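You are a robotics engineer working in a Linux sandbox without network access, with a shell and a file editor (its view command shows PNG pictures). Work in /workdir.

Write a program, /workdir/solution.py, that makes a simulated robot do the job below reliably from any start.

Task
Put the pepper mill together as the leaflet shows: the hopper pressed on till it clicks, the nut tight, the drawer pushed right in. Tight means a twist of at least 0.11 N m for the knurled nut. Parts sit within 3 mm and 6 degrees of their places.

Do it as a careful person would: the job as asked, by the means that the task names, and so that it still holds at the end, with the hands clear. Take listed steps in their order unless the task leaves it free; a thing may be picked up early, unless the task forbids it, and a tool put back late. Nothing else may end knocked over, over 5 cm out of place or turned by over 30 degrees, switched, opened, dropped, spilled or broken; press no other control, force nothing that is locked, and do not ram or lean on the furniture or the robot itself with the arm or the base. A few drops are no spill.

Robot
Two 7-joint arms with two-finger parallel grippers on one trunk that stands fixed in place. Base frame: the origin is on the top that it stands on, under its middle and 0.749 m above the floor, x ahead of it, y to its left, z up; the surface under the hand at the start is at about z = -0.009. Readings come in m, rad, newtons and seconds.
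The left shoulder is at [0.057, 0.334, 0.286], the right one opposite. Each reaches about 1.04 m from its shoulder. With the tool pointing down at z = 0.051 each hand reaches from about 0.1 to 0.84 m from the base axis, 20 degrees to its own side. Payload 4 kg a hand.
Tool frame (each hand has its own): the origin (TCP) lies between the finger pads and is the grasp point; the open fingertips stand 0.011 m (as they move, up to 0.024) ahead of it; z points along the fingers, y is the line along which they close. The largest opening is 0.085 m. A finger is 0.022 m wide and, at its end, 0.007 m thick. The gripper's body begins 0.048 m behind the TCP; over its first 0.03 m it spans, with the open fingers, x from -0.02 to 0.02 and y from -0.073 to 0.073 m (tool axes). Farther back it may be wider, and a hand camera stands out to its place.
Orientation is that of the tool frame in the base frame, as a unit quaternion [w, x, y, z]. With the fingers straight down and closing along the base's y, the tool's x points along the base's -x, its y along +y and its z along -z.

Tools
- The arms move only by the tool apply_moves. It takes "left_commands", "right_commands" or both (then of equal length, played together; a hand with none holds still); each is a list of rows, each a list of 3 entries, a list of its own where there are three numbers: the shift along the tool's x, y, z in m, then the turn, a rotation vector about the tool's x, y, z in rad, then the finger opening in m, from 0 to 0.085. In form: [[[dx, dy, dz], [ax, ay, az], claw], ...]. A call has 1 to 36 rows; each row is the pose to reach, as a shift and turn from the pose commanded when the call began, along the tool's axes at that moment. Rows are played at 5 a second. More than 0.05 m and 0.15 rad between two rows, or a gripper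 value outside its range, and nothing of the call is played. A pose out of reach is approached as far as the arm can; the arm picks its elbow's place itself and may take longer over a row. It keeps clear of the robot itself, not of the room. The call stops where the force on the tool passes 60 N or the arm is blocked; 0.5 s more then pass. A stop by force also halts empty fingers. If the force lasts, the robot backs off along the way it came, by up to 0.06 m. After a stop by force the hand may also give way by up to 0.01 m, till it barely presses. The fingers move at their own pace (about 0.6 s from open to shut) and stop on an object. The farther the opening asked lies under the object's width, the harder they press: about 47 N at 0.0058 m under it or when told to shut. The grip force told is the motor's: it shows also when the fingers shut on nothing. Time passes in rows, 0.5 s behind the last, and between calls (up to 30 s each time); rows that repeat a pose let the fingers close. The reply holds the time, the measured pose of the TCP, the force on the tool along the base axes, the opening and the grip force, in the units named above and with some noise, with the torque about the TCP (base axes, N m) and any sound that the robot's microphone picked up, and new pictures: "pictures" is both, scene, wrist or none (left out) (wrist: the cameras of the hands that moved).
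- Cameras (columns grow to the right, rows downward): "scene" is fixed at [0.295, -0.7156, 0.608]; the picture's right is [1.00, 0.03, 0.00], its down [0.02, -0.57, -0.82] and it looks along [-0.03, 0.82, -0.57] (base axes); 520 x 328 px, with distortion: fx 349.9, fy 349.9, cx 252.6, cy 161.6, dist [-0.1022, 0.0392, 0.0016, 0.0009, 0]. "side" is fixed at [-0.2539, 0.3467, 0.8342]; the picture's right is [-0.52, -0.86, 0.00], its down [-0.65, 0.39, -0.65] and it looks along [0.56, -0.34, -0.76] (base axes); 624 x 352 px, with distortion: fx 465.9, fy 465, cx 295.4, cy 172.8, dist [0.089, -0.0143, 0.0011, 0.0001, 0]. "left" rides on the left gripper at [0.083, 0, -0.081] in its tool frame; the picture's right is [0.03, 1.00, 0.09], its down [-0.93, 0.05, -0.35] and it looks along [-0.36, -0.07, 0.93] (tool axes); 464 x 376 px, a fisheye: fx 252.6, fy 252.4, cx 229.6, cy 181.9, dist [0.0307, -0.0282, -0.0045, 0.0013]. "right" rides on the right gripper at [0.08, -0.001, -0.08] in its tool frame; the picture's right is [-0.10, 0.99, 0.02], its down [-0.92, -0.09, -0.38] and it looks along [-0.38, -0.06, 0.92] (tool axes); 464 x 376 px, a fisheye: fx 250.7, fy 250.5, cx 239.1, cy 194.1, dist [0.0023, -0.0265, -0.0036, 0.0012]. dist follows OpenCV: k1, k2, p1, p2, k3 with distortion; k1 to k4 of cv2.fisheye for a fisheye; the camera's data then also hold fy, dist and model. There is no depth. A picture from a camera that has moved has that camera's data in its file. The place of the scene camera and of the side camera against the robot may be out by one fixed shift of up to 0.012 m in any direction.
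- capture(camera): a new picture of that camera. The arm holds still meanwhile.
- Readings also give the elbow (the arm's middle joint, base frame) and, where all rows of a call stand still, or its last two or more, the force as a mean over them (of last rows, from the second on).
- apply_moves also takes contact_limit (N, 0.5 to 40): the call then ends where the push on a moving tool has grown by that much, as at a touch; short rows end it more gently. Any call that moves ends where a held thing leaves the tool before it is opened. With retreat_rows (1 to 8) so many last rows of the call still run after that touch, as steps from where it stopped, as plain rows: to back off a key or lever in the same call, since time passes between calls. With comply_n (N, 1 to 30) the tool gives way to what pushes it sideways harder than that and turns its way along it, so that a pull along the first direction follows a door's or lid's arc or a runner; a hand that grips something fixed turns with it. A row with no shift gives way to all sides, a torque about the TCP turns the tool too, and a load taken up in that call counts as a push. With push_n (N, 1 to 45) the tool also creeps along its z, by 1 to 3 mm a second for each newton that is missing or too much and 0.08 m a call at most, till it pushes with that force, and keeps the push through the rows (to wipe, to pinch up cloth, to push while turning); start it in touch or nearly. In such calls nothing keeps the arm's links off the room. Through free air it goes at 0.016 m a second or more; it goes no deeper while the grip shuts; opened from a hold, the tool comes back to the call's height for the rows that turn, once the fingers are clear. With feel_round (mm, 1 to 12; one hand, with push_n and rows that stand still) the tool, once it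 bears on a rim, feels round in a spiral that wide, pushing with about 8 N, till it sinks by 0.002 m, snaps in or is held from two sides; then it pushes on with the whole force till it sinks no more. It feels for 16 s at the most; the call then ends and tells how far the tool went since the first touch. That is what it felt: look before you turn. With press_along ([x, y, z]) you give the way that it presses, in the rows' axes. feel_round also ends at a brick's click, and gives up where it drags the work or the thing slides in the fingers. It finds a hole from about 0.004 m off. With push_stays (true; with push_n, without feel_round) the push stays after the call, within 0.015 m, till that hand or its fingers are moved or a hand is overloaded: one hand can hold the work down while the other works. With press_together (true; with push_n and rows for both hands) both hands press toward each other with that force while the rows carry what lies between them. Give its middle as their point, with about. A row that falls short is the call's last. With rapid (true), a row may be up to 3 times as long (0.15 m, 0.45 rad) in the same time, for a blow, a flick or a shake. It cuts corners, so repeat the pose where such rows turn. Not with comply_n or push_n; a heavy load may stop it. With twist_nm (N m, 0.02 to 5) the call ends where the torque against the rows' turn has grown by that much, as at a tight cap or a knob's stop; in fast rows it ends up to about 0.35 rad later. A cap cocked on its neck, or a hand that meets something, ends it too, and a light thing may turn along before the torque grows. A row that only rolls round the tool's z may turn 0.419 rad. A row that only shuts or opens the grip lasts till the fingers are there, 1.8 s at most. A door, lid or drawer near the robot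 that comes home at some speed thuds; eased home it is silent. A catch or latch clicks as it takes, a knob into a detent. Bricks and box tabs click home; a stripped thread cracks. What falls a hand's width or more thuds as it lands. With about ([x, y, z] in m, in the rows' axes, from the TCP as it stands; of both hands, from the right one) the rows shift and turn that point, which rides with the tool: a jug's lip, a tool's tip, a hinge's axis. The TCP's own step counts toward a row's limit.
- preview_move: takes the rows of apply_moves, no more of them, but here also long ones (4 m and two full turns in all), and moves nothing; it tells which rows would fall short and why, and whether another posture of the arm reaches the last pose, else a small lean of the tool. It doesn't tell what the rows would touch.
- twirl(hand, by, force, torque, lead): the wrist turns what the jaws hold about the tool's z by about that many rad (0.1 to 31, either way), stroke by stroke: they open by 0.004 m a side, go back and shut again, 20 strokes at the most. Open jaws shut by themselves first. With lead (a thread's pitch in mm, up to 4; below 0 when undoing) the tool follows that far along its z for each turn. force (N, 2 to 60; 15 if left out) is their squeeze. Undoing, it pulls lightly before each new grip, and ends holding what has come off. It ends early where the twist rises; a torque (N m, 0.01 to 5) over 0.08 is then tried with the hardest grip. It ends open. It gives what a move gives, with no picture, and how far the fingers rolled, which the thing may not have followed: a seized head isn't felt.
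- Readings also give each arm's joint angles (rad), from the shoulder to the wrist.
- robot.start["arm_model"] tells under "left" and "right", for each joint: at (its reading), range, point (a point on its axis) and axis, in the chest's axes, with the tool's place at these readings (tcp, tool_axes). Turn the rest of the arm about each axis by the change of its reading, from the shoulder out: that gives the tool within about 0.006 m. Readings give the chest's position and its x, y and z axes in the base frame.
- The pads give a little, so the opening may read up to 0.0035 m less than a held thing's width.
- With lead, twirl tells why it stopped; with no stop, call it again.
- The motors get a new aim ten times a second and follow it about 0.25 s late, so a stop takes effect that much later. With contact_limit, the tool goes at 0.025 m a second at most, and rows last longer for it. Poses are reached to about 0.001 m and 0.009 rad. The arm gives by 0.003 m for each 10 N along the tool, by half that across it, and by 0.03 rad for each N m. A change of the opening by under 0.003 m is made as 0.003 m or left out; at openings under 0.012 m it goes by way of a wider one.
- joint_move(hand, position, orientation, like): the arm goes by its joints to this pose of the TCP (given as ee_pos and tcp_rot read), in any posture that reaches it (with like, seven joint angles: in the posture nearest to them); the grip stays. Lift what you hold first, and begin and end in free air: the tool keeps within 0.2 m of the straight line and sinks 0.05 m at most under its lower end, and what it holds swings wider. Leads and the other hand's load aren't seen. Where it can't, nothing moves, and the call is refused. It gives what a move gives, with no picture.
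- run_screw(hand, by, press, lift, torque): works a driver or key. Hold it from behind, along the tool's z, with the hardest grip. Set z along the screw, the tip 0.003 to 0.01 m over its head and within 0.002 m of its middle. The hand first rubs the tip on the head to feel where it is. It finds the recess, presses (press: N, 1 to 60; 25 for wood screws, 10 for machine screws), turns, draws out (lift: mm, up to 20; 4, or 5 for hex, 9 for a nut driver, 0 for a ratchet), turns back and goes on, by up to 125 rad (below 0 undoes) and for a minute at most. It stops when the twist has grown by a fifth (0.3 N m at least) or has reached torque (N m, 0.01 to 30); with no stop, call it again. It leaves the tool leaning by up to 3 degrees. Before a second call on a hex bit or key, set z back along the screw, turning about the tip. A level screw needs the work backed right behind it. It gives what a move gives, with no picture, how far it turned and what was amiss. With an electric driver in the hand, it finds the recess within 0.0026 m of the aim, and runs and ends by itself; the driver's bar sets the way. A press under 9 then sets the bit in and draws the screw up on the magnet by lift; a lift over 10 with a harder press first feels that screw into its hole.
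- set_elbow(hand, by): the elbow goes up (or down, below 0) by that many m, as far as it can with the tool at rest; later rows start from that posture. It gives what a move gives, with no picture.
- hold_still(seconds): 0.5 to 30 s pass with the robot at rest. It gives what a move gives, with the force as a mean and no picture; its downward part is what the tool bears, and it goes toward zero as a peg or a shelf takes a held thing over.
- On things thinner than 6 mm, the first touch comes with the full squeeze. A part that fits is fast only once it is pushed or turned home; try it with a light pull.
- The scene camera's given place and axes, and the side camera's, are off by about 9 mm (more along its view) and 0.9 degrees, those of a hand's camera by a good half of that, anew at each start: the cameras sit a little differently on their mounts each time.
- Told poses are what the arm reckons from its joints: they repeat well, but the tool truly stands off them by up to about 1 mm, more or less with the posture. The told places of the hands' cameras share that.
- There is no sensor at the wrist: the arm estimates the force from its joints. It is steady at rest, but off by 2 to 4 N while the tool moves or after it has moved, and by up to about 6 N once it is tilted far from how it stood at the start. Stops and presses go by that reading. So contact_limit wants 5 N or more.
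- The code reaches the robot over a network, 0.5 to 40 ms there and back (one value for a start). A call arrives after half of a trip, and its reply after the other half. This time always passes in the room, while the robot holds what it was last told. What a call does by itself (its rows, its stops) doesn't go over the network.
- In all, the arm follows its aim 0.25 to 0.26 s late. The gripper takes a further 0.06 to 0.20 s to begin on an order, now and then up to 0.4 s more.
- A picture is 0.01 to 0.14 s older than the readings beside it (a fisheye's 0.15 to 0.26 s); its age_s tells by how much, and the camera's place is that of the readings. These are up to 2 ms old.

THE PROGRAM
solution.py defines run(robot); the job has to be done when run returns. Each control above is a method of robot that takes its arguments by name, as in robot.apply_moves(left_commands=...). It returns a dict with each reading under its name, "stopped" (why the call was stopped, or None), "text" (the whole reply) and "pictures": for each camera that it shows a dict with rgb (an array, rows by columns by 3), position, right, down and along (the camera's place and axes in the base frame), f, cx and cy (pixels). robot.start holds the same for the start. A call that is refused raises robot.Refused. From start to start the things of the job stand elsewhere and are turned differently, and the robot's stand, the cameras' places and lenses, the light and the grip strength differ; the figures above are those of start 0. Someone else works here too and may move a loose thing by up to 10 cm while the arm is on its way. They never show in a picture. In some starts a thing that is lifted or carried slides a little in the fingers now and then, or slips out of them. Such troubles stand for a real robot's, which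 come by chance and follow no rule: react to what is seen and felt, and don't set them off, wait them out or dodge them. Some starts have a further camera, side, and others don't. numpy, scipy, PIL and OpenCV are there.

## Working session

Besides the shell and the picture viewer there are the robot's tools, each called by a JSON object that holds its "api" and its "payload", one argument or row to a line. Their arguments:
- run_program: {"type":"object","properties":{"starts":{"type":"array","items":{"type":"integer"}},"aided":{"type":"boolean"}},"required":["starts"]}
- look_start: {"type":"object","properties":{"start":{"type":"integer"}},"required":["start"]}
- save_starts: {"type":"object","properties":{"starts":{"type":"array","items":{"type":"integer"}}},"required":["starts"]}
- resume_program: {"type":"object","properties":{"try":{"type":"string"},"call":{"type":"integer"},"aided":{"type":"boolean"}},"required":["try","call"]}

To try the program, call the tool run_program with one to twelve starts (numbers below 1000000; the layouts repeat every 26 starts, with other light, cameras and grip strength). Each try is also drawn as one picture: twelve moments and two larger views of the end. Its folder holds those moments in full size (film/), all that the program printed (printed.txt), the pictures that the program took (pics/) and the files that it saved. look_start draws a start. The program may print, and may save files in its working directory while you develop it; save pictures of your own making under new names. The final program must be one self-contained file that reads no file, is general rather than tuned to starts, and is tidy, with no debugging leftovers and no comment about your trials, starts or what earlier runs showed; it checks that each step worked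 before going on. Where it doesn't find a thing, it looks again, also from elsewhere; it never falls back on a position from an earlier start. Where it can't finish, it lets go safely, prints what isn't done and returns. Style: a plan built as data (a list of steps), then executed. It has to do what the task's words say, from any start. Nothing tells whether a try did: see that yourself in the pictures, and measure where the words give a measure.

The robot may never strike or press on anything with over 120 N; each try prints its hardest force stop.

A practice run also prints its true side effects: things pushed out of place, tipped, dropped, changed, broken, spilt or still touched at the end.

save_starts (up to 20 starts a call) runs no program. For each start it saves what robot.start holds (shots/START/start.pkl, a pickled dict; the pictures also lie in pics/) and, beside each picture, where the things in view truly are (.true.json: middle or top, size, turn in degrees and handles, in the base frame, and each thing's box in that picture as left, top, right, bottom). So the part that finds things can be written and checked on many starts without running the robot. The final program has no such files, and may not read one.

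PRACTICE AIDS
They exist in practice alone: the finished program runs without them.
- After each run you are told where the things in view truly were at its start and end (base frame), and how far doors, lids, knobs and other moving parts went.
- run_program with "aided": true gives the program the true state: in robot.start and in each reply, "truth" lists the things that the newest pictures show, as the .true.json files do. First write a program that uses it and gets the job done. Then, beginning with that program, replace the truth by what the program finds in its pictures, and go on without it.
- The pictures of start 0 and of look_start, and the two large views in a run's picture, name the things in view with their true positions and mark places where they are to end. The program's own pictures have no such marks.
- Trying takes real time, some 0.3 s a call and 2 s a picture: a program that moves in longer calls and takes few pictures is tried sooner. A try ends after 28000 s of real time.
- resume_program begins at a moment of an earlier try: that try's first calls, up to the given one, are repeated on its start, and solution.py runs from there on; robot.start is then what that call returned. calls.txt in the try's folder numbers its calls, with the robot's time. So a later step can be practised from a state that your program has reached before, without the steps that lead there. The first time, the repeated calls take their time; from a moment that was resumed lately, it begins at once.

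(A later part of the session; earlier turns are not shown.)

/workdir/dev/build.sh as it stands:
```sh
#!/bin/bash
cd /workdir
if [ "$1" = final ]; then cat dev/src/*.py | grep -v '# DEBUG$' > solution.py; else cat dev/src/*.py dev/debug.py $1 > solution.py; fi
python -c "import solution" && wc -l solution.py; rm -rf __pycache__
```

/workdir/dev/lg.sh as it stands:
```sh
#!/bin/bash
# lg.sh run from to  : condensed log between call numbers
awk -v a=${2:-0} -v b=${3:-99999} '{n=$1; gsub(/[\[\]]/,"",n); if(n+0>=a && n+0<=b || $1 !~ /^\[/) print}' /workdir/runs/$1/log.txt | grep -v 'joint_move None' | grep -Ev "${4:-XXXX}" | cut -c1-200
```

{"api": "resume_program", "payload": {
  "try": "053_start69",
  "call": 101,
  "aided": true
}}

```text
start 69: the program ran to its end; ended at 362 s after 124 calls; force stops 0; side effects: none; picture: runs/056_start69/film.png
truly, at the start (base frame, m): pepper mill case middle [0.286, 0.112, 0.04], turned -19.0 degrees; grinder spindle middle [0.197, 0.012, 0.052], turned -83.0 degrees; burr ring middle [0.162, 0.448, 0.008], turned -46.0 degrees; hopper lid middle [0.064, 0.163, 0.003], turned 83.0 degrees; crank middle [0.133, 0.106, 0.015], turned -162.0 degrees; pepper drawer middle [0.288, 0.334, 0.017], turned -136.0 degrees; brass hopper middle [0.322, 0.492, 0.015], turned -86.0 degrees; knurled nut middle [0.137, 0.333, 0.007], turned 63.0 degrees; pepper mill leaflet middle [0.552, 0.103, 0.128], turned -77.0 degrees; pillar candle middle [0.339, -0.168, 0.03], turned -47.0 degrees; brass finial middle [0.275, -0.115, 0.008], turned -92.0 degrees; spindle block middle [0.197, 0.012, 0.008], turned -87.0 degrees; brass finial middle [0.225, -0.143, 0.008], turned -63.0 degrees; brass finial middle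 [0.24, -0.186, 0.008], turned -48.0 degrees; wide pane middle [0.256, -0.279, 0.056], turned -3.0 degrees; brass finial middle [0.196, -0.215, 0.008], turned -103.0 degrees
truly, at the end (base frame, m): pepper mill case middle [0.3, 0.158, 0.04], turned 3.0 degrees; grinder spindle middle [0.301, 0.158, 0.099], turned -165.0 degrees; burr ring middle [0.162, 0.448, 0.008], turned -46.0 degrees; hopper lid middle [0.064, 0.163, 0.003], turned 83.0 degrees; crank middle [0.133, 0.106, 0.015], turned -162.0 degrees; pepper drawer middle [0.288, 0.334, 0.017], turned -136.0 degrees; brass hopper middle [0.322, 0.492, 0.015], turned -86.0 degrees; knurled nut middle [0.137, 0.333, 0.007], turned 63.0 degrees; spindle block middle [0.196, 0.012, 0.008], turned -87.0 degrees; pepper mill leaflet middle [0.552, 0.103, 0.128], turned -77.0 degrees; brass finial middle [0.275, -0.115, 0.008], turned -92.0 degrees; brass finial middle [0.225, -0.143, 0.008], turned -63.0 degrees; pillar candle middle [0.339, -0.168, 0.03], turned -47.0 degrees; brass finial middle [0.24, -0.186, 0.008], turned -48.0 degrees; brass finial middle [0.196, -0.215, 0.008], turned -103.0 degrees
```

```bash
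cd /workdir/dev; ./lg.sh 056_start69 0 400
```

```text
[101] == the case in reach of both hands 186.4 101
[121] track case 1 0.66 [ 1.22 -0.21]
[121]   err case [ 0.5  -0.05  0.69] -179.7
[121] shades [-0.1350604254651, 0.0682832129056376, 0.6879348894780699, 0.06141067736746259]
[121]   err case [ 0.5  -0.05  0.69] 0.3
[121] places [(array([0.29, 0.11]), -1.9, 109.95, 'right'), (array([0.3 , 0.15]), -1.5, 0.14, 'right')]
[121] hold case ('right', 0.0, 32, 0.0) 0.0
[130] track case 2 0.4 [0.35 0.2 ]
[130] hold case ('right', 0.0, 32, 0.0) 0.0
[133] track case 1 0.5 [-0.21 -0.27]
[133]   err case [0.81 0.07 0.81] 0.2
[139] grip case 32.3 33.6 [ 0.1  -0.04 -0.02]
[140] bias [-0.04  0.15  0.  ]
[149] drawn out 0.2 0.34
[153] drawn out 0.47 0.11
[175] track case 1 0.58 [0.85 8.33]
[175]   err case [ 0.99 -0.21  1.16] -0.3
[175] shades [0.7422883737945073, 0.05406533035921044, -0.10643958966234168, 0.06739145918400181]
[175]   err case [ 0.99 -0.21  1.16] -0.3
[175] places [(array([0.3 , 0.16]), -1.52, -1.48, 'right'), (array([0.3 , 0.15]), -1.52, 0.04, 'right')]
[175] == the spindle in the case 286.3 175
[175] hold spindle in its block ('right', 0.0, 10, 0.0) 0.0
[191] track spindle in its block 2 0.52 [0.25 0.23]
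[191] hold spindle in its block ('right', 0.0, 10, 0.0) 0.0
[196] track spindle in its block 1 0.59 [-0.34  0.02]
[196]   err spindle in its block [-0.1  -0.05  0.14] 89.5
[202] grip spindle in its block 9.9 10.5 [ 0.39  0.36 -0.58]
[203] bias [-1.5  -0.51  0.  ]
[204] hover 0.0 0.0 12 0
[209]   in hand 18 spindle [-0.44 -0.59  1.12] tilt 0
[209] load spindle 1.0 0.0 0.34 0.34
[217]   in hand 19 spindle [-0.42  0.16  0.91] tilt 0
[217] load spindle 0.7 0.0 0.31 0.3
[217] track case 1 0.55 [0.05 1.13]
[217]   err case [0.93 0.09 1.29] -0.3
[223] lower spindle [0. 0. 0.] 0.0 -0.6 [ 0.25 -0.1 ] [-0.9 -0.2 -1.1]
[225] cpu 12.19459014
```

```bash
cd /workdir; dev/build.sh; cat dev/ev.sh
```

```text
2440 solution.py
#!/bin/bash
# ev.sh run : events
grep -E "DROP|FOUND|  short|!! |passed its limit|blocked" /workdir/runs/$1/log.txt | grep -v "test drop\|DROP\[" | cut -c1-${2:-130} | tail -${3:-30}
```

{"api": "run_program", "payload": {
  "starts": [72,73,74,75,76,77,78,79]
}}

```text
start 72: the program ran to its end; ended at 1336 s after 787 calls; force stops 0; side effects: none; picture: runs/057_start72/film.png
truly, at the start (base frame, m): pepper mill case middle [0.33, 0.072, 0.036], turned 38.0 degrees; grinder spindle middle [0.161, 0.075, 0.048], turned -35.0 degrees; burr ring middle [0.351, 0.399, 0.007], turned -26.0 degrees; hopper lid middle [0.132, 0.181, 0.003], turned 104.0 degrees; crank middle [0.389, 0.196, 0.014], turned 109.0 degrees; pepper drawer middle [0.299, 0.208, 0.015], turned 83.0 degrees; brass hopper middle [0.181, 0.358, 0.014], turned -27.0 degrees; knurled nut middle [0.354, 0.274, 0.006], turned -125.0 degrees; pepper mill leaflet middle [0.595, 0.177, 0.14], turned -108.0 degrees; spindle block middle [0.161, 0.075, 0.007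], turned -117.0 degrees; brass finial middle [0.241, -0.18, 0.009], turned -71.0 degrees; pillar candle middle [0.334, -0.228, 0.032], turned -100.0 degrees; brass finial middle [0.203, -0.157, 0.009], turned -80.0 degrees; brass finial middle [0.274, -0.216, 0.009], turned -51.0 degrees; brass finial middle [0.193, -0.202, 0.009], turned -82.0 degrees; wide pane middle [0.293, -0.306, 0.057], turned -43.0 degrees
truly, at the end (base frame, m): pepper mill case middle [0.258, 0.039, 0.036], turned 34.0 degrees; grinder spindle middle [0.257, 0.039, 0.089], turned -56.0 degrees; burr ring middle [0.258, 0.039, 0.074], turned -70.0 degrees; hopper lid middle [0.258, 0.039, 0.111], turned 44.0 degrees; crank middle [0.28, 0.055, 0.131], turned 35.0 degrees; pepper drawer middle [0.265, 0.026, 0.024], turned 34.0 degrees; brass hopper middle [0.258, 0.039, 0.09], turned -86.0 degrees; knurled nut middle [0.257, 0.039, 0.134], turned -174.0 degrees
the case in reach of both hands: the case was not where it had been seen
The pepper mill is put together.

start 73: the program ran to its end; ended at 1478 s after 966 calls; force stops 0; side effects: none; picture: runs/057_start73/film.png
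truly, at the start (base frame, m): pepper mill case middle [0.117, -0.168, 0.033], turned 110.0 degrees; grinder spindle middle [0.175, -0.292, 0.045], turned -2.0 degrees; burr ring middle [0.338, 0.005, 0.003], turned -174.0 degrees; hopper lid middle [0.259, -0.123, -0.001], turned -178.0 degrees; crank middle [0.355, -0.295, 0.01], turned 172.0 degrees; pepper drawer middle [0.16, -0.009, 0.011], turned 34.0 degrees; brass hopper middle [0.049, 0.171, 0.01], turned -63.0 degrees; knurled nut middle [0.318, -0.226, 0.002], turned -19.0 degrees; wide pane middle [0.361, -0.53, 0.054], turned -24.0 degrees; wide pane middle [0.344, -0.567, 0.054], turned -24.0 degrees; narrow pane middle [0.327, -0.604, 0.054], turned -24.0 degrees; pillar candle middle [0.372, -0.419, 0.029], turned -87.0 degrees; narrow pane middle [0.31, -0.641, 0.054], turned -24.0 degrees; pane rack middle [0.336, -0.585, 0.006], turned -114.0 degrees; brass finial middle [0.288, -0.478, 0.004], turned -73.0 degrees; brass finial middle [0.313, -0.392, 0.004], turned -131.0 degrees
truly, at the end (base frame, m): pepper mill case middle [0.341, 0.122, 0.033], turned -96.0 degrees; grinder spindle middle [0.341, 0.121, 0.088], turned -95.0 degrees; burr ring middle [0.34, 0.122, 0.072], turned 53.0 degrees; hopper lid middle [0.341, 0.121, 0.11], turned -24.0 degrees; crank middle [0.339, 0.092, 0.131], turned -95.0 degrees; pepper drawer middle [0.326, 0.124, 0.021], turned -96.0 degrees; brass hopper middle [0.341, 0.122, 0.089], turned -87.0 degrees; knurled nut middle [0.341, 0.121, 0.134], turned -172.0 degrees
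the nut on the thread: the nut did not go into its seat
The pepper mill is put together.

start 74: the program ran to its end; ended at 1207 s after 705 calls; force stops 0; side effects: none; picture: runs/057_start74/film.png
truly, at the start (base frame, m): pepper mill case middle [0.228, 0.045, 0.032], turned 172.0 degrees; grinder spindle middle [0.192, -0.162, 0.044], turned -53.0 degrees; burr ring middle [0.369, 0.096, 0.002], turned 115.0 degrees; hopper lid middle [0.372, -0.085, -0.002], turned 11.0 degrees; crank middle [0.288, -0.249, 0.009], turned -15.0 degrees; pepper drawer middle [0.32, 0.192, 0.01], turned -114.0 degrees; brass hopper middle [0.199, 0.26, 0.009], turned 141.0 degrees; knurled nut middle [0.103, 0.069, 0.001], turned 114.0 degrees; pepper mill leaflet middle [0.56, -0.009, 0.134], turned -90.0 degrees; pillar candle middle [0.366, -0.334, 0.027], turned -45.0 degrees; spindle block middle [0.192, -0.162, 0.002], turned -79.0 degrees; brass finial middle [0.289, -0.349, 0.002], turned -49.0 degrees; brass finial middle [0.206, -0.299, 0.002], turned -83.0 degrees
truly, at the end (base frame, m): pepper mill case middle [0.229, 0.04, 0.032], turned 171.0 degrees; burr ring middle [0.228, 0.039, 0.072], turned -152.0 degrees; hopper lid middle [0.229, 0.039, 0.111], turned 85.0 degrees; crank middle [0.199, 0.045, 0.132], turned 169.0 degrees; pepper drawer middle [0.232, 0.055, 0.02], turned 171.0 degrees; brass hopper middle [0.229, 0.04, 0.089], turned -93.0 degrees; knurled nut middle [0.228, 0.039, 0.135], turned -33.0 degrees
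The pepper mill is put together.

start 75: the program ran to its end; ended at 1351 s after 774 calls; force stops 0; side effects: none; picture: runs/057_start75/film.png
truly, at the start (base frame, m): pepper mill case middle [0.362, -0.244, 0.03], turned 175.0 degrees; grinder spindle middle [0.155, -0.167, 0.042], turned -87.0 degrees; burr ring middle [0.173, 0.273, 0.0], turned 42.0 degrees; hopper lid middle [0.149, -0.056, -0.004], turned -150.0 degrees; crank middle [0.306, -0.01, 0.007], turned -160.0 degrees; pepper drawer middle [0.226, 0.062, 0.008], turned -164.0 degrees; brass hopper middle [0.193, 0.198, 0.007], turned -76.0 degrees; knurled nut middle [0.089, 0.16, -0.001], turned -72.0 degrees; pepper mill leaflet middle [0.543, -0.111, 0.134], turned -91.0 degrees; pillar candle middle [0.274, -0.339, 0.025], turned -70.0 degrees; brass finial middle [0.21, -0.328, 0.0], turned -79.0 degrees; brass finial middle [0.215, -0.382, 0.0], turned -103.0 degrees
truly, at the end (base frame, m): pepper mill case middle [0.365, -0.245, 0.03], turned 172.0 degrees; grinder spindle middle [0.366, -0.245, 0.085], turned 82.0 degrees; burr ring middle [0.365, -0.245, 0.069], turned 140.0 degrees; hopper lid middle [0.365, -0.245, 0.107], turned -82.0 degrees; crank middle [0.337, -0.241, 0.127], turned 172.0 degrees; pepper drawer middle [0.368, -0.23, 0.018], turned 172.0 degrees; brass hopper middle [0.365, -0.245, 0.085], turned -37.0 degrees; knurled nut middle [0.365, -0.244, 0.13], turned 130.0 degrees
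the nut on the thread: the nut is not where it was seen
The pepper mill is put together.

start 76: the program ran to its end; ended at 1769 s after 1111 calls; force stops 0; side effects: none; picture: runs/057_start76/film.png
truly, at the start (base frame, m): pepper mill case middle [0.437, -0.113, 0.031], turned 89.0 degrees; grinder spindle middle [0.443, -0.239, 0.043], turned 88.0 degrees; burr ring middle [0.326, -0.076, 0.001], turned 92.0 degrees; hopper lid middle [0.53, -0.071, -0.003], turned 24.0 degrees; crank middle [0.608, -0.256, 0.008], turned 172.0 degrees; pepper drawer middle [0.319, -0.203, 0.009], turned 64.0 degrees; brass hopper middle [0.041, -0.162, 0.008], turned -81.0 degrees; knurled nut middle [0.266, -0.043, 0.0], turned 29.0 degrees; pillar candle middle [0.695, -0.009, 0.024], turned 46.0 degrees; pepper mill leaflet middle [0.442, 0.195, 0.116], turned 13.0 degrees; brass finial middle [0.716, -0.078, 0.002], turned 57.0 degrees; brass finial middle [0.652, -0.166, 0.002], turned 38.0 degrees; brass finial middle [0.733, -0.118, 0.002], turned -2.0 degrees; wide pane middle [0.802, -0.119, 0.058], turned 90.0 degrees; spindle block middle [0.443, -0.239, 0.001], turned 12.0 degrees; brass finial middle [0.749, -0.168, 0.002], turned 0.0 degrees
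truly, at the end (base frame, m): pepper mill case middle [0.434, -0.117, 0.031], turned 84.0 degrees; grinder spindle middle [0.434, -0.117, 0.086], turned -7.0 degrees; burr ring middle [0.434, -0.117, 0.07], turned 95.0 degrees; hopper lid middle [0.434, -0.117, 0.108], turned 14.0 degrees; crank middle [0.436, -0.087, 0.129], turned 85.0 degrees; pepper drawer middle [0.449, -0.119, 0.019], turned 84.0 degrees; brass hopper middle [0.434, -0.117, 0.086], turned -119.0 degrees; knurled nut middle [0.434, -0.116, 0.131], turned 61.0 degrees
the nut tight: the nut did not come down tight
the nut tight: the part slipped out of the left hand
The pepper mill is put together.

start 77: the program ran to its end; ended at 1371 s after 839 calls; force stops 0; side effects: none; picture: runs/057_start77/film.png
truly, at the start (base frame, m): pepper mill case middle [0.658, -0.007, 0.033], turned 63.0 degrees; grinder spindle middle [0.407, 0.219, 0.045], turned 174.0 degrees; burr ring middle [0.478, 0.158, 0.004], turned -118.0 degrees; hopper lid middle [0.475, 0.065, 0.0], turned 86.0 degrees; crank middle [0.45, -0.053, 0.011], turned 26.0 degrees; pepper drawer middle [0.64, 0.125, 0.012], turned -155.0 degrees; brass hopper middle [0.897, 0.137, 0.011], turned -12.0 degrees; knurled nut middle [0.695, 0.288, 0.003], turned -73.0 degrees; pepper mill leaflet middle [0.546, -0.235, 0.124], turned 176.0 degrees; spindle block middle [0.407, 0.219, 0.005], turned 157.0 degrees; brass finial middle [0.243, 0.162, 0.006], turned 176.0 degrees; brass finial middle [0.244, 0.068, 0.006], turned -170.0 degrees; brass finial middle [0.154, 0.157, 0.006], turned 176.0 degrees; fondue leaflet middle [0.468, -0.593, 0.124], turned -19.0 degrees
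truly, at the end (base frame, m): pepper mill case middle [0.588, -0.035, 0.033], turned 146.0 degrees; grinder spindle middle [0.588, -0.035, 0.087], turned 54.0 degrees; burr ring middle [0.589, -0.035, 0.071], turned -49.0 degrees; hopper lid middle [0.588, -0.035, 0.108], turned 124.0 degrees; crank middle [0.565, -0.019, 0.128], turned 145.0 degrees; pepper drawer middle [0.597, -0.024, 0.022], turned 146.0 degrees; brass hopper middle [0.588, -0.035, 0.087], turned 38.0 degrees; knurled nut middle [0.588, -0.035, 0.131], turned 121.0 degrees
The pepper mill is put together.

start 78: the program ran to its end; ended at 1122 s after 656 calls; force stops 0; side effects: none; picture: runs/057_start78/film.png
truly, at the start (base frame, m): pepper mill case middle [0.308, 0.109, 0.03], turned -174.0 degrees; grinder spindle middle [0.193, -0.143, 0.042], turned -69.0 degrees; burr ring middle [0.154, 0.083, 0.0], turned -99.0 degrees; hopper lid middle [0.349, -0.106, -0.004], turned -152.0 degrees; crank middle [0.346, -0.27, 0.007], turned 17.0 degrees; pepper drawer middle [0.212, -0.025, 0.008], turned -124.0 degrees; brass hopper middle [0.241, 0.293, 0.007], turned -116.0 degrees; knurled nut middle [0.065, 0.088, -0.001], turned 94.0 degrees; pepper mill leaflet middle [0.549, -0.057, 0.119], turned -82.0 degrees; spindle block middle [0.193, -0.143, 0.0], turned -84.0 degrees; pillar candle middle [0.329, -0.4, 0.023], turned -47.0 degrees
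truly, at the end (base frame, m): pepper mill case middle [0.318, 0.106, 0.03], turned -178.0 degrees; grinder spindle middle [0.317, 0.106, 0.085], turned -1.0 degrees; burr ring middle [0.318, 0.107, 0.069], turned -3.0 degrees; hopper lid middle [0.318, 0.106, 0.107], turned -61.0 degrees; crank middle [0.288, 0.105, 0.127], turned -178.0 degrees; pepper drawer middle [0.318, 0.121, 0.018], turned -178.0 degrees; brass hopper middle [0.318, 0.106, 0.085], turned 16.0 degrees; knurled nut middle [0.317, 0.106, 0.13], turned -164.0 degrees
The pepper mill is put together.

start 79: the program ran to its end; ended at 1393 s after 843 calls; force stops 0; side effects: none; picture: runs/057_start79/film.png
truly, at the start (base frame, m): pepper mill case middle [0.128, 0.125, 0.035], turned -134.0 degrees; grinder spindle middle [0.148, -0.064, 0.047], turned -67.0 degrees; burr ring middle [0.24, 0.499, 0.005], turned -100.0 degrees; hopper lid middle [0.315, 0.02, 0.001], turned 100.0 degrees; crank middle [0.221, -0.196, 0.012], turned 151.0 degrees; pepper drawer middle [0.326, 0.149, 0.013], turned 84.0 degrees; brass hopper middle [0.292, 0.292, 0.012], turned -1.0 degrees; knurled nut middle [0.159, 0.209, 0.004], turned 117.0 degrees; pepper mill leaflet middle [0.525, -0.001, 0.139], turned -98.0 degrees; spindle block middle [0.148, -0.064, 0.005], turned -120.0 degrees
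truly, at the end (base frame, m): pepper mill case middle [0.162, 0.084, 0.035], turned 39.0 degrees; grinder spindle middle [0.162, 0.085, 0.092], turned -55.0 degrees; burr ring middle [0.162, 0.084, 0.075], turned -136.0 degrees; hopper lid middle [0.162, 0.085, 0.114], turned 47.0 degrees; crank middle [0.186, 0.102, 0.135], turned 36.0 degrees; pepper drawer middle [0.171, 0.072, 0.023], turned 39.0 degrees; brass hopper middle [0.162, 0.084, 0.092], turned -56.0 degrees; knurled nut middle [0.162, 0.085, 0.138], turned 6.0 degrees
the case in reach of both hands: the case was not where it had been seen
The pepper mill is put together.
```

```bash
cd /workdir/dev; for r in 057_start73 057_start76; do echo "#### $r"; awk '/== the nut on the thread/{f=1} /== the crank pointing/{f=0} f' ../runs/$r/log.txt | grep -v 'joint_move None' | cut -c1-170; done; grep -h "drawn out" ../runs/057*/log.txt
```

```text
#### 057_start73
[518] == the nut on the thread 750.4 518
[518] hold nut ('left', 0.0, 21.5, 0.0) 0.5
[534] track nut 2 0.18 [ 0.91 -0.28]
[534]   stripes 0.0014
[534]   settle [('nut', 0, 0.15), ('nut#3', 1, 0.04)]
[534] hold nut ('left', 0.0, 21.5, 0.0) 0.5
[538] track nut 1 0.34 [0.13 0.37]
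[544] grip nut 20.4 21.0 [ 0.18 -0.43  0.08]
[555] grip nut 20.4 21.0 [ 0.34 -0.55  0.28]
[556] bias [ 1.09 -0.45 -0.01]
[557] hover 0.0 0.0 12 0
[562] load nut 0.8 -0.0 0.59 0.59
[570] load nut 1.8 -0.0 0.58 0.58
[570] track case 1 0.3 [ 0.42 -0.65]
[576] lower nut [0. 0. 0.] 0.0 4.8 [ 1.06 -0.67] [-0.9 -0.1  2. ]
[577] load nut 1.2 -0.0 0.66 0.66
[584] lower nut [0.8 0.  0. ] 0.0 4.8 [ 0.26 -0.07] [-1.7 -3.   2.7]
[585] load nut 1.6 -0.0 0.63 0.63
[592] lower nut [0.4  0.69 0.  ] 0.0 4.7 [ 0.16 -0.07] [-0.6  0.8  2.6]
[593] load nut 1.6 -0.0 0.59 0.58
[600] lower nut [-0.4   0.69  0.  ] 0.0 4.6 [0.56 0.43] [-0.9 -0.7  1.8]
[601] load nut 1.4 -0.0 0.6 0.6
[608] lower nut [-0.8  0.   0. ] 0.0 4.7 [ 0.16 -0.37] [-1.9 -0.4  2.1]
[609] load nut 1.4 -0.0 0.59 0.59
[616] lower nut [-0.4  -0.69  0.  ] 0.0 4.6 [ 0.96 -0.28] [-1.1 -0.4  0.7]
[617] load nut 1.6 -0.0 0.59 0.59
[624] lower nut [ 0.4  -0.69  0.  ] 0.0 4.5 [0.56 0.02] [-0.9 -1.2  0.7]
[625] load nut 1.6 -0.0 0.59 0.59
[632] lower nut [1.6 0.  0. ] 0.0 4.3 [ 0.26 -0.07] [-0.5 -1.1  2.6]
[633] load nut 1.9 -0.0 0.58 0.58
[640] lower nut [1.13 1.13 0.  ] 0.0 4.3 [ 0.43 -0.3 ] [-1.7 -1.4  2.5]
[641] load nut 1.7 -0.0 0.58 0.58
[648] lower nut [0.  1.6 0. ] 0.0 4.4 [ 0.96 -0.17] [ 0.3 -0.4  1.8]
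[649] load nut 1.3 -0.0 0.57 0.57
[656] lower nut [-1.13  1.13  0.  ] 0.0 4.4 [ 0.69 -0.4 ] [-0.8 -0.6  1.1]
[657] load nut 1.5 -0.0 0.59 0.59
[664] lower nut [-1.6  0.   0. ] 0.0 4.3 [ 1.36 -0.27] [-0.1 -0.8  0.8]
[665] load nut 1.0 -0.0 0.68 0.68
[672] lower nut [-1.13 -1.13  0.  ] 0.0 4.3 [ 0.59 -0.74] [-0.8 -0.7  1.3]
[673] load nut 1.9 -0.0 0.6 0.6
[680] lower nut [-0.  -1.6  0. ] 0.0 4.3 [0.86 0.43] [ 0.5 -0.1  2.7]
[681] load nut 1.5 -0.0 0.59 0.59
[688] lower nut [ 1.13 -1.13  0.  ] 0.0 3.8 [ 0.73 -0.74] [-0.8 -0.1  3.1]
[689] load nut 1.4 -0.0 0.62 0.62
[690] !! the nut did not go into its seat
[690] == the nut on the thread 915.2 690
[691] hover 0.0 0.0 12 0
[697] load nut 1.1 0.0 0.45 0.45
[703] load nut 1.3 -0.0 0.62 0.62
[703] track case 1 0.28 [-3.8   0.48]
[709] lower nut [0. 0. 0.] 0.0 -0.6 [0.35 0.2 ] [ 0.1 -0.3 -0.3]
[711] == the nut tight 941.5 711
[724] track case 1 0.49 [-1.48  0.89]
[724] crank [0.35, 0.35, 0.12, 0.12, 0.12, 0.11] [-178.53    8.9 ]
[724] post 0.7375597641010002 [[0.69, 0.69, -0.22], [0.28, 0.08, 0.14]] (array([-1.56,  1.03,  0.  ,  1.77,  0.77,  1.59,  0.24]), 0.4109321334194329)
[749] twirl None 12.008 [-1.3 -0.9 -0.8] [0.   0.01] 
[752] track case 1 0.38 [-0.43 -1.49]
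[762] twirl None 12.008 [-0.1  0.5 -1.6] [0.   0.01] 
[765] track case 1 0.38 [-0.03 -0.19]
[775] twirl None 12.008 [-0.3  1.  -3. ] [ 0. -0.] 
[778] track case 1 0.39 [-0.07  0.73]
[788]   > twirl the twist at the wrist rose to the torque asked for []  1214.8
[788] twirl the twist at the wrist rose to the torque asked for 1.99 [ 1.4 -1.4 -0.2] [0. 0.] 
[791] track case 1 0.46 [ 4.18 -2.8 ]
[799]   > twirl the twist at the wrist rose to the torque asked for []  1236.7
[799] twirl the twist at the wrist rose to the torque asked for 0.209 [ 0.6 -0.1 -0.4] [0. 0.] 
[822] touch 151.5 -0.5891641125413682 stopped in row 17 (right hand): the force on the tool changed by as much as was asked; the commanded pose now lies on the row's line
#### 057_start76
[467] == the nut on the thread 645.3 467
[467] hold nut ('left', 0.0, 21.5, 0.0) 0.0
[477] track nut 2 0.36 [-0.92 -0.96]
[477]   stripes 0.0013
[477]   settle [('nut', -7, 0.36), ('nut#3', -1, 0.08)]
[477] hold nut ('left', 0.0, 21.5, 0.0) 0.0
[481] track nut 1 0.51 [-1.08  0.38]
[489] grip nut 20.7 21.1 [ 0.31  0.25 -0.25]
[500] grip nut 20.7 21.1 [-0.34 -0.86 -0.15]
[501] bias [-0.93 -0.39 -0.01]
[502] hover 0.0 0.0 12 0
[509] load nut 0.4 0.0 0.73 0.73
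[516] load nut 2.8 -0.0 0.64 0.64
[516] track case 1 0.52 [ 0.24 -0.49]
[522] lower nut [0. 0. 0.] 0.0 1.0 [ 0.11 -0.85] [ 1.3 -0.6 -0.8]
[523]   > apply_moves None [] thud 718.5
[524] == the nut tight 719.6 524
[534] track case 1 0.4 [-1.24  0.5 ]
[534] crank [0.33, 0.32, 0.32, 0.25, 0.13, 0.12] [161.88   8.91]
[534] post 2.2455746522472744 [[-0.66, 0.66, -0.36], [0.49, -0.16, 0.14]] (array([-0.06,  1.17,  0.  ,  1.09,  0.71,  1.88,  0.57]), 0.11835801354406228)
[557]   > twirl the grip shut on nothing []  798.9
[557] twirl the grip shut on nothing 3.159 [ 0.8 -0.1  2.4] [ 0.01 -0.01] thud
[580] touch 151.5 -7.247504706166835 None [-1.2 -1.2  1.2]
[581] !! the nut did not come down tight
[581] == the nut tight 838.2 581
[596] search nut [[0.37, 0.03], [0.21, 0.04], [0.05, 0.04]]
[620] search nut [[0.3], [0.13], [0.08, 0.0]]
[620]   stripes 0.0016
[620]   settle [('nut', -9, 0.32), ('nut#3', 0, 0.04)]
[620] hold nut ('left', 0.0, 21.5, 0.0) 0.0
[632] track nut 2 0.4 [0.08 1.09]
[632]   stripes 0.0011
[632]   settle [('nut', 3, 0.39), ('nut#3', -2, 0.12)]
[632] hold nut ('left', 0.0, 21.5, 0.0) 0.0
[638] track nut 1 0.41 [-0.54  0.11]
[644] grip nut 20.7 21.1 [ 0.41 -0.13  0.01]
[656] grip nut 20.7 21.1 [0.52 0.05 0.31]
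[657] bias [-1.26 -0.69  0.01]
[658]   > apply_moves stopped in row 3 (left hand): the held thing left the tool; the commanded pose is now the measured one []  [ 0.53 -0.16  0.05] 943.0
[658] !! the part slipped out of the left hand
[658] == the nut tight 943.0 658
[674] search nut [[0.47, 0.04], [0.16, 0.02], [0.07, 0.03]]
[699] search nut [[0.33], [0.12], [0.08, 0.0]]
[699]   stripes 0.0012
[699]   settle [('nut', -13, 0.35), ('nut#3', -2, 0.06)]
[699] hold nut ('left', 0.0, 21.5, 0.0) 0.0
[710] track nut 2 0.25 [ 1.92 -0.3 ]
[710]   stripes 0.0008
[710]   settle [('nut', -3, 0.25), ('nut#3', 0, 0.06)]
[710] hold nut ('left', 0.0, 21.5, 0.0) 0.0
[715] track nut 1 0.39 [-1.95 -0.36]
[724] grip nut 20.7 21.1 [ 0.49  0.22 -0.29]
[735] grip nut 20.7 21.1 [-0.12  0.51 -0.18]
[736] bias [-0.72 -0.65 -0.  ]
[737] hover 0.0 0.0 12 0
[744] load nut 0.3 -0.0 0.73 0.73
[751] load nut -0.1 -0.0 0.61 0.61
[751] track case 1 0.48 [ 1.56 -1.65]
[757] lower nut [0. 0. 0.] 0.0 4.9 [ 0.29 -0.33] [-0.5 -1.3 -0.5]
[758] load nut 0.2 -0.0 0.64 0.64
[765] lower nut [0.8 0.  0. ] 0.0 4.9 [ 0.59 -0.53] [-1.4  1.5 -1.3]
[766] load nut -0.0 -0.0 0.64 0.64
[773] lower nut [0.4  0.69 0.  ] 0.0 5.0 [ 1.29 -0.82] [-0.3  0.5  0.1]
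[774] load nut -0.1 -0.0 0.58 0.58
[781] lower nut [-0.4   0.69  0.  ] 0.0 5.0 [ 0.19 -1.22] [-2.7 -1.   0. ]
[782] load nut -0.7 -0.0 0.63 0.63
[789] lower nut [-0.8  0.   0. ] 0.0 0.5 [0.19 0.27] [ 1.4 -0.2  1.4]
[801] track case 1 0.41 [-1.21  0.79]
[801] crank [0.27, 0.26, 0.26, 0.17, 0.11, 0.1] [162.25   9.67]
[801] post 4.531546186673915 [[0.85, -0.49, -0.22], [0.38, -0.08, 0.13]] (array([ 1.43,  1.  ,  0.  ,  1.97, -1.16,  1.41, -0.15]), 0.5863220180160664)
[841] twirl None 12.008 [ 0.3  1.2 -1.5] [ 0.01 -0.01] 
[844] track case 1 0.18 [-0.36  0.11]
[856] twirl None 11.537 [ 0.4 -0.3  0. ] [ 0. -0.] 
[859] track case 1 0.26 [-0.37  0.45]
[860]   > apply_moves None ['left hand out of reach, approached as far as the arm can']  1306.5
[860]   stray left 0.317 [0.42 0.68 2.03 0.02 1.63 0.78 5.07] [0.44 0.17 0.36]
[861]   > apply_moves None ['left hand out of reach, approached as far as the arm can']  1307.2
[871] twirl None 12.008 [ 0.4 -0.6 -1.3] [ 0.01 -0.  ] 
[874] track case 1 0.2 [ 0.39 -0.34]
[886]   > twirl the twist at the wrist rose to the torque asked for []  1419.6
[886] twirl the twist at the wrist rose to the torque asked for 1.99 [-0.6 -1.5  0.5] [ 0.01 -0.01] 
[889] track case 1 0.42 [ 2.52 -2.98]
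[899]   > twirl the twist at the wrist rose to the torque asked for []  1452.5
[899] twirl the twist at the wrist rose to the torque asked for 0.227 [-1.1 -1.2  0.1] [ 0.   -0.01] 
[923] touch 151.5 0.6661538955667345 stopped in row 14 (left hand): the force on the tool changed by as much as was asked; the commanded pose now lies on the row's line, 
[142] drawn out 0.53 0.11
[144] drawn out 0.55 0.11
[179] drawn out 0.34 0.09
```

{"api": "run_program", "payload": {
  "starts": [80,81,82,83,84,85,86,87,88,89]
}}

```text
start 80: the program ran to its end; ended at 1392 s after 878 calls; force stops 0; side effects: none; picture: runs/058_start80/film.png
truly, at the start (base frame, m): pepper mill case middle [0.283, -0.009, 0.033], turned -105.0 degrees; grinder spindle middle [0.076, -0.109, 0.046], turned 142.0 degrees; burr ring middle [0.254, 0.22, 0.002], turned 100.0 degrees; hopper lid middle [0.111, 0.092, -0.002], turned -9.0 degrees; crank middle [0.369, -0.259, 0.009], turned 161.0 degrees; pepper drawer middle [0.284, 0.112, 0.011], turned -143.0 degrees; brass hopper middle [0.034, 0.173, 0.009], turned -130.0 degrees; knurled nut middle [0.23, 0.306, 0.001], turned 20.0 degrees; pepper mill leaflet middle [0.521, 0.129, 0.122], turned -70.0 degrees; pillar candle middle [0.366, -0.328, 0.027], turned -31.0 degrees; brass finial middle [0.279, -0.275, 0.002], turned -38.0 degrees; brass finial middle [0.179, -0.244, 0.002], turned -64.0 degrees; wide pane middle [0.241, -0.411, 0.058], turned 4.0 degrees; brass finial middle [0.239, -0.358, 0.002], turned -86.0 degrees; wide pane middle [0.244, -0.456, 0.058], turned 4.0 degrees; brass finial middle [0.189, -0.362, 0.002], turned -86.0 degrees
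truly, at the end (base frame, m): pepper mill case middle [0.25, -0.043, 0.033], turned 7.0 degrees; grinder spindle middle [0.25, -0.043, 0.091], turned 8.0 degrees; burr ring middle [0.251, -0.043, 0.074], turned 30.0 degrees; hopper lid middle [0.251, -0.043, 0.114], turned -97.0 degrees; crank middle [0.281, -0.039, 0.135], turned 7.0 degrees; pepper drawer middle [0.251, -0.059, 0.021], turned 7.0 degrees; brass hopper middle [0.25, -0.043, 0.091], turned 115.0 degrees; knurled nut middle [0.251, -0.043, 0.138], turned -87.0 degrees
the crank on the spindle's square: the left hand touched something too early
The pepper mill is put together.

start 81: the program ran to its end; ended at 1427 s after 864 calls; force stops 0; side effects: none; picture: runs/058_start81/film.png
truly, at the start (base frame, m): pepper mill case middle [0.246, -0.098, 0.035], turned 106.0 degrees; grinder spindle middle [0.185, -0.241, 0.048], turned -74.0 degrees; burr ring middle [0.36, 0.119, 0.003], turned -75.0 degrees; hopper lid middle [0.378, -0.102, -0.001], turned -26.0 degrees; crank middle [0.288, -0.316, 0.01], turned -179.0 degrees; pepper drawer middle [0.187, 0.015, 0.012], turned -5.0 degrees; brass hopper middle [0.059, 0.149, 0.01], turned -94.0 degrees; knurled nut middle [0.078, -0.06, 0.002], turned 107.0 degrees; pepper mill leaflet middle [0.548, -0.072, 0.132], turned -86.0 degrees; pillar candle middle [0.349, -0.391, 0.028], turned -44.0 degrees; brass finial middle [0.272, -0.387, 0.003], turned -82.0 degrees; spindle block middle [0.185, -0.241, 0.003], turned -80.0 degrees; brass finial middle [0.218, -0.398, 0.003], turned -74.0 degrees; brass finial middle [0.277, -0.461, 0.003], turned -85.0 degrees; wide pane middle [0.243, -0.525, 0.051], turned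 3.0 degrees
truly, at the end (base frame, m): pepper mill case middle [0.249, -0.105, 0.035], turned 149.0 degrees; grinder spindle middle [0.249, -0.105, 0.094], turned -32.0 degrees; burr ring middle [0.249, -0.105, 0.077], turned -10.0 degrees; hopper lid middle [0.249, -0.105, 0.117], turned 15.0 degrees; crank middle [0.222, -0.088, 0.139], turned 147.0 degrees; pepper drawer middle [0.258, -0.091, 0.022], turned 149.0 degrees; brass hopper middle [0.249, -0.105, 0.094], turned 74.0 degrees; knurled nut middle [0.248, -0.104, 0.142], turned 149.0 degrees
the nut on the thread: the left arm found no way
the nut on the thread: the left arm found no way
The pepper mill is put together.

start 82: the program ran to its end; ended at 1343 s after 798 calls; force stops 0; side effects: none; picture: runs/058_start82/film.png
truly, at the start (base frame, m): pepper mill case middle [0.381, 0.068, 0.032], turned -160.0 degrees; grinder spindle middle [0.27, -0.152, 0.044], turned 49.0 degrees; burr ring middle [0.38, -0.065, 0.003], turned 122.0 degrees; hopper lid middle [0.134, -0.004, -0.001], turned -107.0 degrees; crank middle [0.231, -0.266, 0.01], turned -63.0 degrees; pepper drawer middle [0.108, 0.115, 0.011], turned -23.0 degrees; brass hopper middle [0.229, 0.368, 0.01], turned 86.0 degrees; knurled nut middle [0.229, 0.085, 0.002], turned 0.0 degrees; pepper mill leaflet middle [0.565, -0.084, 0.136], turned -94.0 degrees; spindle block middle [0.27, -0.152, 0.004], turned -101.0 degrees; brass finial middle [0.305, -0.322, 0.005], turned -77.0 degrees; pillar candle middle [0.354, -0.407, 0.028], turned -81.0 degrees; brass finial middle [0.279, -0.392, 0.005], turned -81.0 degrees; brass finial middle [0.234, -0.38, 0.005], turned -106.0 degrees
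truly, at the end (base frame, m): pepper mill case middle [0.386, 0.051, 0.032], turned -166.0 degrees; grinder spindle middle [0.386, 0.051, 0.086], turned 101.0 degrees; burr ring middle [0.386, 0.052, 0.07], turned -132.0 degrees; hopper lid middle [0.386, 0.051, 0.107], turned 9.0 degrees; crank middle [0.358, 0.045, 0.127], turned -167.0 degrees; pepper drawer middle [0.383, 0.066, 0.021], turned -166.0 degrees; brass hopper middle [0.386, 0.051, 0.086], turned -104.0 degrees; knurled nut middle [0.385, 0.051, 0.13], turned -77.0 degrees
The pepper mill is put together.

start 83: the program ran to its end; ended at 1490 s after 893 calls; force stops 0; side effects: none; picture: runs/058_start83/film.png
truly, at the start (base frame, m): pepper mill case middle [0.353, -0.203, 0.037], turned 124.0 degrees; grinder spindle middle [0.182, -0.293, 0.049], turned 104.0 degrees; burr ring middle [0.206, -0.093, 0.007], turned 170.0 degrees; hopper lid middle [0.368, -0.321, 0.003], turned -7.0 degrees; crank middle [0.246, -0.189, 0.014], turned -130.0 degrees; pepper drawer middle [0.215, 0.004, 0.015], turned 51.0 degrees; brass hopper middle [0.284, 0.199, 0.014], turned -29.0 degrees; knurled nut middle [0.227, 0.115, 0.006], turned 163.0 degrees; pepper mill leaflet middle [0.543, -0.15, 0.134], turned -92.0 degrees; pillar candle middle [0.297, -0.456, 0.028], turned -73.0 degrees; brass finial middle [0.244, -0.418, 0.007], turned -62.0 degrees; brass finial middle [0.188, -0.39, 0.007], turned -88.0 degrees; spindle block middle [0.182, -0.293, 0.007], turned -91.0 degrees; brass finial middle [0.236, -0.5, 0.007], turned -110.0 degrees; wide pane middle [0.193, -0.565, 0.059], turned 0.0 degrees; wide pane middle [0.193, -0.607, 0.059], turned 0.0 degrees
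truly, at the end (base frame, m): pepper mill case middle [0.35, -0.089, 0.037], turned 166.0 degrees; grinder spindle middle [0.349, -0.089, 0.093], turned 165.0 degrees; burr ring middle [0.349, -0.088, 0.077], turned -113.0 degrees; hopper lid middle [0.349, -0.089, 0.116], turned 61.0 degrees; crank middle [0.32, -0.081, 0.137], turned 165.0 degrees; pepper drawer middle [0.354, -0.074, 0.025], turned 166.0 degrees; brass hopper middle [0.35, -0.089, 0.094], turned 27.0 degrees; knurled nut middle [0.348, -0.089, 0.14], turned -148.0 degrees
the drawer in its opening: the part slipped out of the right hand
The pepper mill is put together.

start 84: the program ran to its end; ended at 1591 s after 960 calls; force stops 0; side effects: none; picture: runs/058_start84/film.png
truly, at the start (base frame, m): pepper mill case middle [0.305, -0.131, 0.04], turned -174.0 degrees; grinder spindle middle [0.334, -0.264, 0.053], turned 30.0 degrees; burr ring middle [0.258, 0.165, 0.009], turned 62.0 degrees; hopper lid middle [0.146, -0.255, 0.004], turned 168.0 degrees; crank middle [0.214, -0.352, 0.016], turned -179.0 degrees; pepper drawer middle [0.105, -0.094, 0.017], turned 127.0 degrees; brass hopper middle [0.049, 0.132, 0.016], turned -154.0 degrees; knurled nut middle [0.271, -0.006, 0.008], turned 15.0 degrees; pepper mill leaflet middle [0.545, -0.203, 0.126], turned -83.0 degrees; pillar candle middle [0.377, -0.472, 0.031], turned -47.0 degrees; spindle block middle [0.334, -0.264, 0.009], turned -75.0 degrees; brass finial middle [0.253, -0.417, 0.009], turned -94.0 degrees; wide pane middle [0.276, -0.567, 0.065], turned 2.0 degrees; brass finial middle [0.293, -0.504, 0.009], turned -88.0 degrees; wide pane middle [0.277, -0.612, 0.065], turned 2.0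 degrees; brass finial middle [0.225, -0.516, 0.009], turned -88.0 degrees
truly, at the end (base frame, m): pepper mill case middle [0.301, -0.143, 0.04], turned -177.0 degrees; grinder spindle middle [0.301, -0.144, 0.098], turned 4.0 degrees; burr ring middle [0.302, -0.143, 0.081], turned -176.0 degrees; hopper lid middle [0.301, -0.143, 0.121], turned -24.0 degrees; crank middle [0.27, -0.145, 0.143], turned -178.0 degrees; pepper drawer middle [0.301, -0.127, 0.028], turned -177.0 degrees; brass hopper middle [0.301, -0.143, 0.099], turned -81.0 degrees; knurled nut middle [0.301, -0.144, 0.146], turned 71.0 degrees
the burr ring in the case: the part slipped out of the right hand
the burr ring in the case: the part slipped out of the left hand
the hopper on the case: the hopper has been moved
the lid on the hopper: the part slipped out of the left hand
the lid on the hopper: the part slipped out of the left hand
The pepper mill is put together.

start 85: the program ran to its end; ended at 1453 s after 876 calls; force stops 0; side effects: none; picture: runs/058_start85/film.png
truly, at the start (base frame, m): pepper mill case middle [0.303, -0.189, 0.03], turned 21.0 degrees; grinder spindle middle [0.16, -0.107, 0.042], turned -9.0 degrees; burr ring middle [0.091, 0.035, 0.0], turned -88.0 degrees; hopper lid middle [0.3, -0.048, -0.005], turned 126.0 degrees; crank middle [0.086, -0.215, 0.007], turned 22.0 degrees; pepper drawer middle [0.176, -0.002, 0.008], turned 47.0 degrees; brass hopper middle [0.233, 0.214, 0.007], turned 142.0 degrees; knurled nut middle [0.107, 0.183, -0.001], turned 128.0 degrees; pillar candle middle [0.337, -0.393, 0.023], turned -53.0 degrees; pepper mill leaflet middle [0.505, -0.114, 0.116], turned -81.0 degrees; wide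 pane middle [0.221, -0.468, 0.055], turned 3.0 degrees; wide pane middle [0.223, -0.512, 0.055], turned 3.0 degrees; narrow pane middle [0.226, -0.556, 0.055], turned 3.0 degrees; narrow pane middle [0.228, -0.6, 0.055], turned 3.0 degrees; lantern leaflet middle [0.524, -0.73, 0.116], turned -99.0 degrees; brass finial middle [0.247, -0.327, 0.0], turned -64.0 degrees
truly, at the end (base frame, m): pepper mill case middle [0.303, -0.176, 0.03], turned 174.0 degrees; grinder spindle middle [0.303, -0.176, 0.086], turned 83.0 degrees; burr ring middle [0.303, -0.176, 0.07], turned 76.0 degrees; hopper lid middle [0.303, -0.176, 0.109], turned -112.0 degrees; crank middle [0.273, -0.172, 0.13], turned 172.0 degrees; pepper drawer middle [0.305, -0.16, 0.018], turned 174.0 degrees; brass hopper middle [0.303, -0.176, 0.087], turned -28.0 degrees; knurled nut middle [0.302, -0.176, 0.132], turned 3.0 degrees
The pepper mill is put together.

start 86: the program ran to its end; ended at 1376 s after 805 calls; force stops 0; side effects: none; picture: runs/058_start86/film.png
truly, at the start (base frame, m): pepper mill case middle [0.138, 0.205, 0.036], turned -150.0 degrees; grinder spindle middle [0.154, 0.034, 0.048], turned -30.0 degrees; burr ring middle [0.24, 0.28, 0.007], turned -4.0 degrees; hopper lid middle [0.252, -0.078, 0.003], turned -114.0 degrees; crank middle [0.367, -0.004, 0.014], turned -82.0 degrees; pepper drawer middle [0.328, 0.132, 0.015], turned -162.0 degrees; brass hopper middle [0.237, 0.443, 0.014], turned -161.0 degrees; knurled nut middle [0.289, 0.37, 0.006], turned 53.0 degrees; pepper mill leaflet middle [0.557, 0.108, 0.124], turned -97.0 degrees; spindle block middle [0.154, 0.034, 0.007], turned -103.0 degrees; brass finial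 middle [0.235, -0.211, 0.008], turned -87.0 degrees; brass finial middle [0.262, -0.273, 0.008], turned -46.0 degrees; pillar candle middle [0.314, -0.309, 0.028], turned -63.0 degrees
truly, at the end (base frame, m): pepper mill case middle [0.162, 0.184, 0.036], turned 47.0 degrees; grinder spindle middle [0.162, 0.184, 0.091], turned -43.0 degrees; burr ring middle [0.162, 0.184, 0.075], turned -15.0 degrees; hopper lid middle [0.162, 0.184, 0.113], turned -74.0 degrees; crank middle [0.183, 0.205, 0.133], turned 46.0 degrees; pepper drawer middle [0.172, 0.173, 0.025], turned 47.0 degrees; brass hopper middle [0.162, 0.184, 0.092], turned -103.0 degrees; knurled nut middle [0.163, 0.185, 0.136], turned 13.0 degrees
The pepper mill is put together.

start 87: the program ran to its end; ended at 1675 s after 1060 calls; force stops 0; side effects: none; picture: runs/058_start87/film.png
truly, at the start (base frame, m): pepper mill case middle [0.347, -0.052, 0.034], turned 20.0 degrees; grinder spindle middle [0.524, -0.046, 0.046], turned -134.0 degrees; burr ring middle [0.216, -0.021, 0.004], turned 103.0 degrees; hopper lid middle [0.465, -0.232, -0.001], turned -54.0 degrees; crank middle [0.362, -0.203, 0.01], turned 66.0 degrees; pepper drawer middle [0.241, -0.109, 0.012], turned 117.0 degrees; brass hopper middle [0.117, -0.15, 0.01], turned -109.0 degrees; knurled nut middle [0.248, 0.028, 0.003], turned -104.0 degrees; brass finial middle [0.612, -0.048, 0.004], turned 52.0 degrees; spindle block middle [0.524, -0.046, 0.004], turned -11.0 degrees; pillar candle middle [0.723, 0.038, 0.024], turned 23.0 degrees; brass finial middle [0.646, -0.081, 0.004], turned 17.0 degrees; wide pane middle [0.77, -0.049, 0.056], turned 92.0 degrees; brass finial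 middle [0.698, -0.054, 0.004], turned -1.0 degrees; pepper mill leaflet middle [0.431, 0.21, 0.135], turned -6.0 degrees; brass finial middle [0.715, -0.1, 0.004], turned 2.0 degrees
truly, at the end (base frame, m): pepper mill case middle [0.322, 0.121, 0.034], turned 10.0 degrees; grinder spindle middle [0.323, 0.121, 0.09], turned -173.0 degrees; burr ring middle [0.322, 0.121, 0.074], turned 93.0 degrees; hopper lid middle [0.322, 0.121, 0.113], turned -89.0 degrees; crank middle [0.353, 0.125, 0.134], turned 8.0 degrees; pepper drawer middle [0.332, 0.072, 0.021], turned 10.0 degrees; brass hopper middle [0.322, 0.121, 0.091], turned 143.0 degrees; knurled nut middle [0.323, 0.121, 0.137], turned 150.0 degrees
the hopper on the case: the hopper has been moved
the drawer right in: the case was not where it had been seen
the drawer right in: the case was not where it had been seen
the drawer right in: the case was not where it had been seen
the drawer right in: the case was not where it had been seen
the drawer right in: the case was not where it had been seen
the drawer right in: the case was not found
Not done: the drawer right in

start 88: the program ran to its end; ended at 1387 s after 790 calls; force stops 0; side effects: none; picture: runs/058_start88/film.png
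truly, at the start (base frame, m): pepper mill case middle [0.306, -0.11, 0.029], turned -93.0 degrees; grinder spindle middle [0.521, -0.011, 0.041], turned -106.0 degrees; burr ring middle [0.421, -0.205, 0.0], turned -16.0 degrees; hopper lid middle [0.444, -0.021, -0.004], turned -139.0 degrees; crank middle [0.504, 0.091, 0.007], turned 116.0 degrees; pepper drawer middle [0.234, 0.049, 0.008], turned 37.0 degrees; brass hopper middle [0.174, -0.32, 0.007], turned -170.0 degrees; knurled nut middle [0.233, -0.202, -0.001], turned -137.0 degrees; pepper mill leaflet middle [0.462, 0.262, 0.129], turned 9.0 degrees; spindle block middle [0.521, -0.011, 0.0], turned -11.0 degrees; pillar candle middle [0.707, 0.025, 0.024], turned -36.0 degrees; brass finial middle [0.681, -0.035, 0.0], turned 40.0 degrees
truly, at the end (base frame, m): pepper mill case middle [0.304, -0.107, 0.029], turned -96.0 degrees; grinder spindle middle [0.304, -0.108, 0.083], turned -6.0 degrees; burr ring middle [0.304, -0.107, 0.068], turned 173.0 degrees; hopper lid middle [0.304, -0.107, 0.105], turned 21.0 degrees; crank middle [0.301, -0.137, 0.126], turned -96.0 degrees; pepper drawer middle [0.289, -0.106, 0.017], turned -96.0 degrees; brass hopper middle [0.304, -0.107, 0.084], turned 28.0 degrees; knurled nut middle [0.304, -0.108, 0.128], turned 80.0 degrees
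the hopper on the case: the part slipped out of the left hand
The pepper mill is put together.

start 89: the program ran to its end; ended at 1400 s after 812 calls; force stops 0; side effects: none; picture: runs/058_start89/film.png
truly, at the start (base frame, m): pepper mill case middle [0.419, -0.033, 0.032], turned 49.0 degrees; grinder spindle middle [0.441, -0.184, 0.044], turned -47.0 degrees; burr ring middle [0.187, -0.209, 0.003], turned -46.0 degrees; hopper lid middle [0.424, -0.275, -0.001], turned -162.0 degrees; crank middle [0.589, -0.117, 0.01], turned 131.0 degrees; pepper drawer middle [0.325, -0.227, 0.011], turned -27.0 degrees; brass hopper middle [0.137, -0.125, 0.01], turned 148.0 degrees; knurled nut middle [0.215, -0.023, 0.002], turned 134.0 degrees; pepper mill leaflet middle [0.455, 0.181, 0.131], turned 13.0 degrees; spindle block middle [0.441, -0.184, 0.004], turned -11.0 degrees; pillar candle middle [0.701, -0.029, 0.027], turned 12.0 degrees
truly, at the end (base frame, m): pepper mill case middle [0.419, -0.031, 0.032], turned 46.0 degrees; grinder spindle middle [0.419, -0.031, 0.085], turned -44.0 degrees; burr ring middle [0.419, -0.031, 0.07], turned -40.0 degrees; hopper lid middle [0.419, -0.031, 0.107], turned 149.0 degrees; crank middle [0.439, -0.011, 0.127], turned 45.0 degrees; pepper drawer middle [0.429, -0.042, 0.021], turned 46.0 degrees; brass hopper middle [0.419, -0.031, 0.086], turned 102.0 degrees; knurled nut middle [0.419, -0.031, 0.129], turned -33.0 degrees
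the drawer in its opening: the drawer is not where it was seen
The pepper mill is put together.
```

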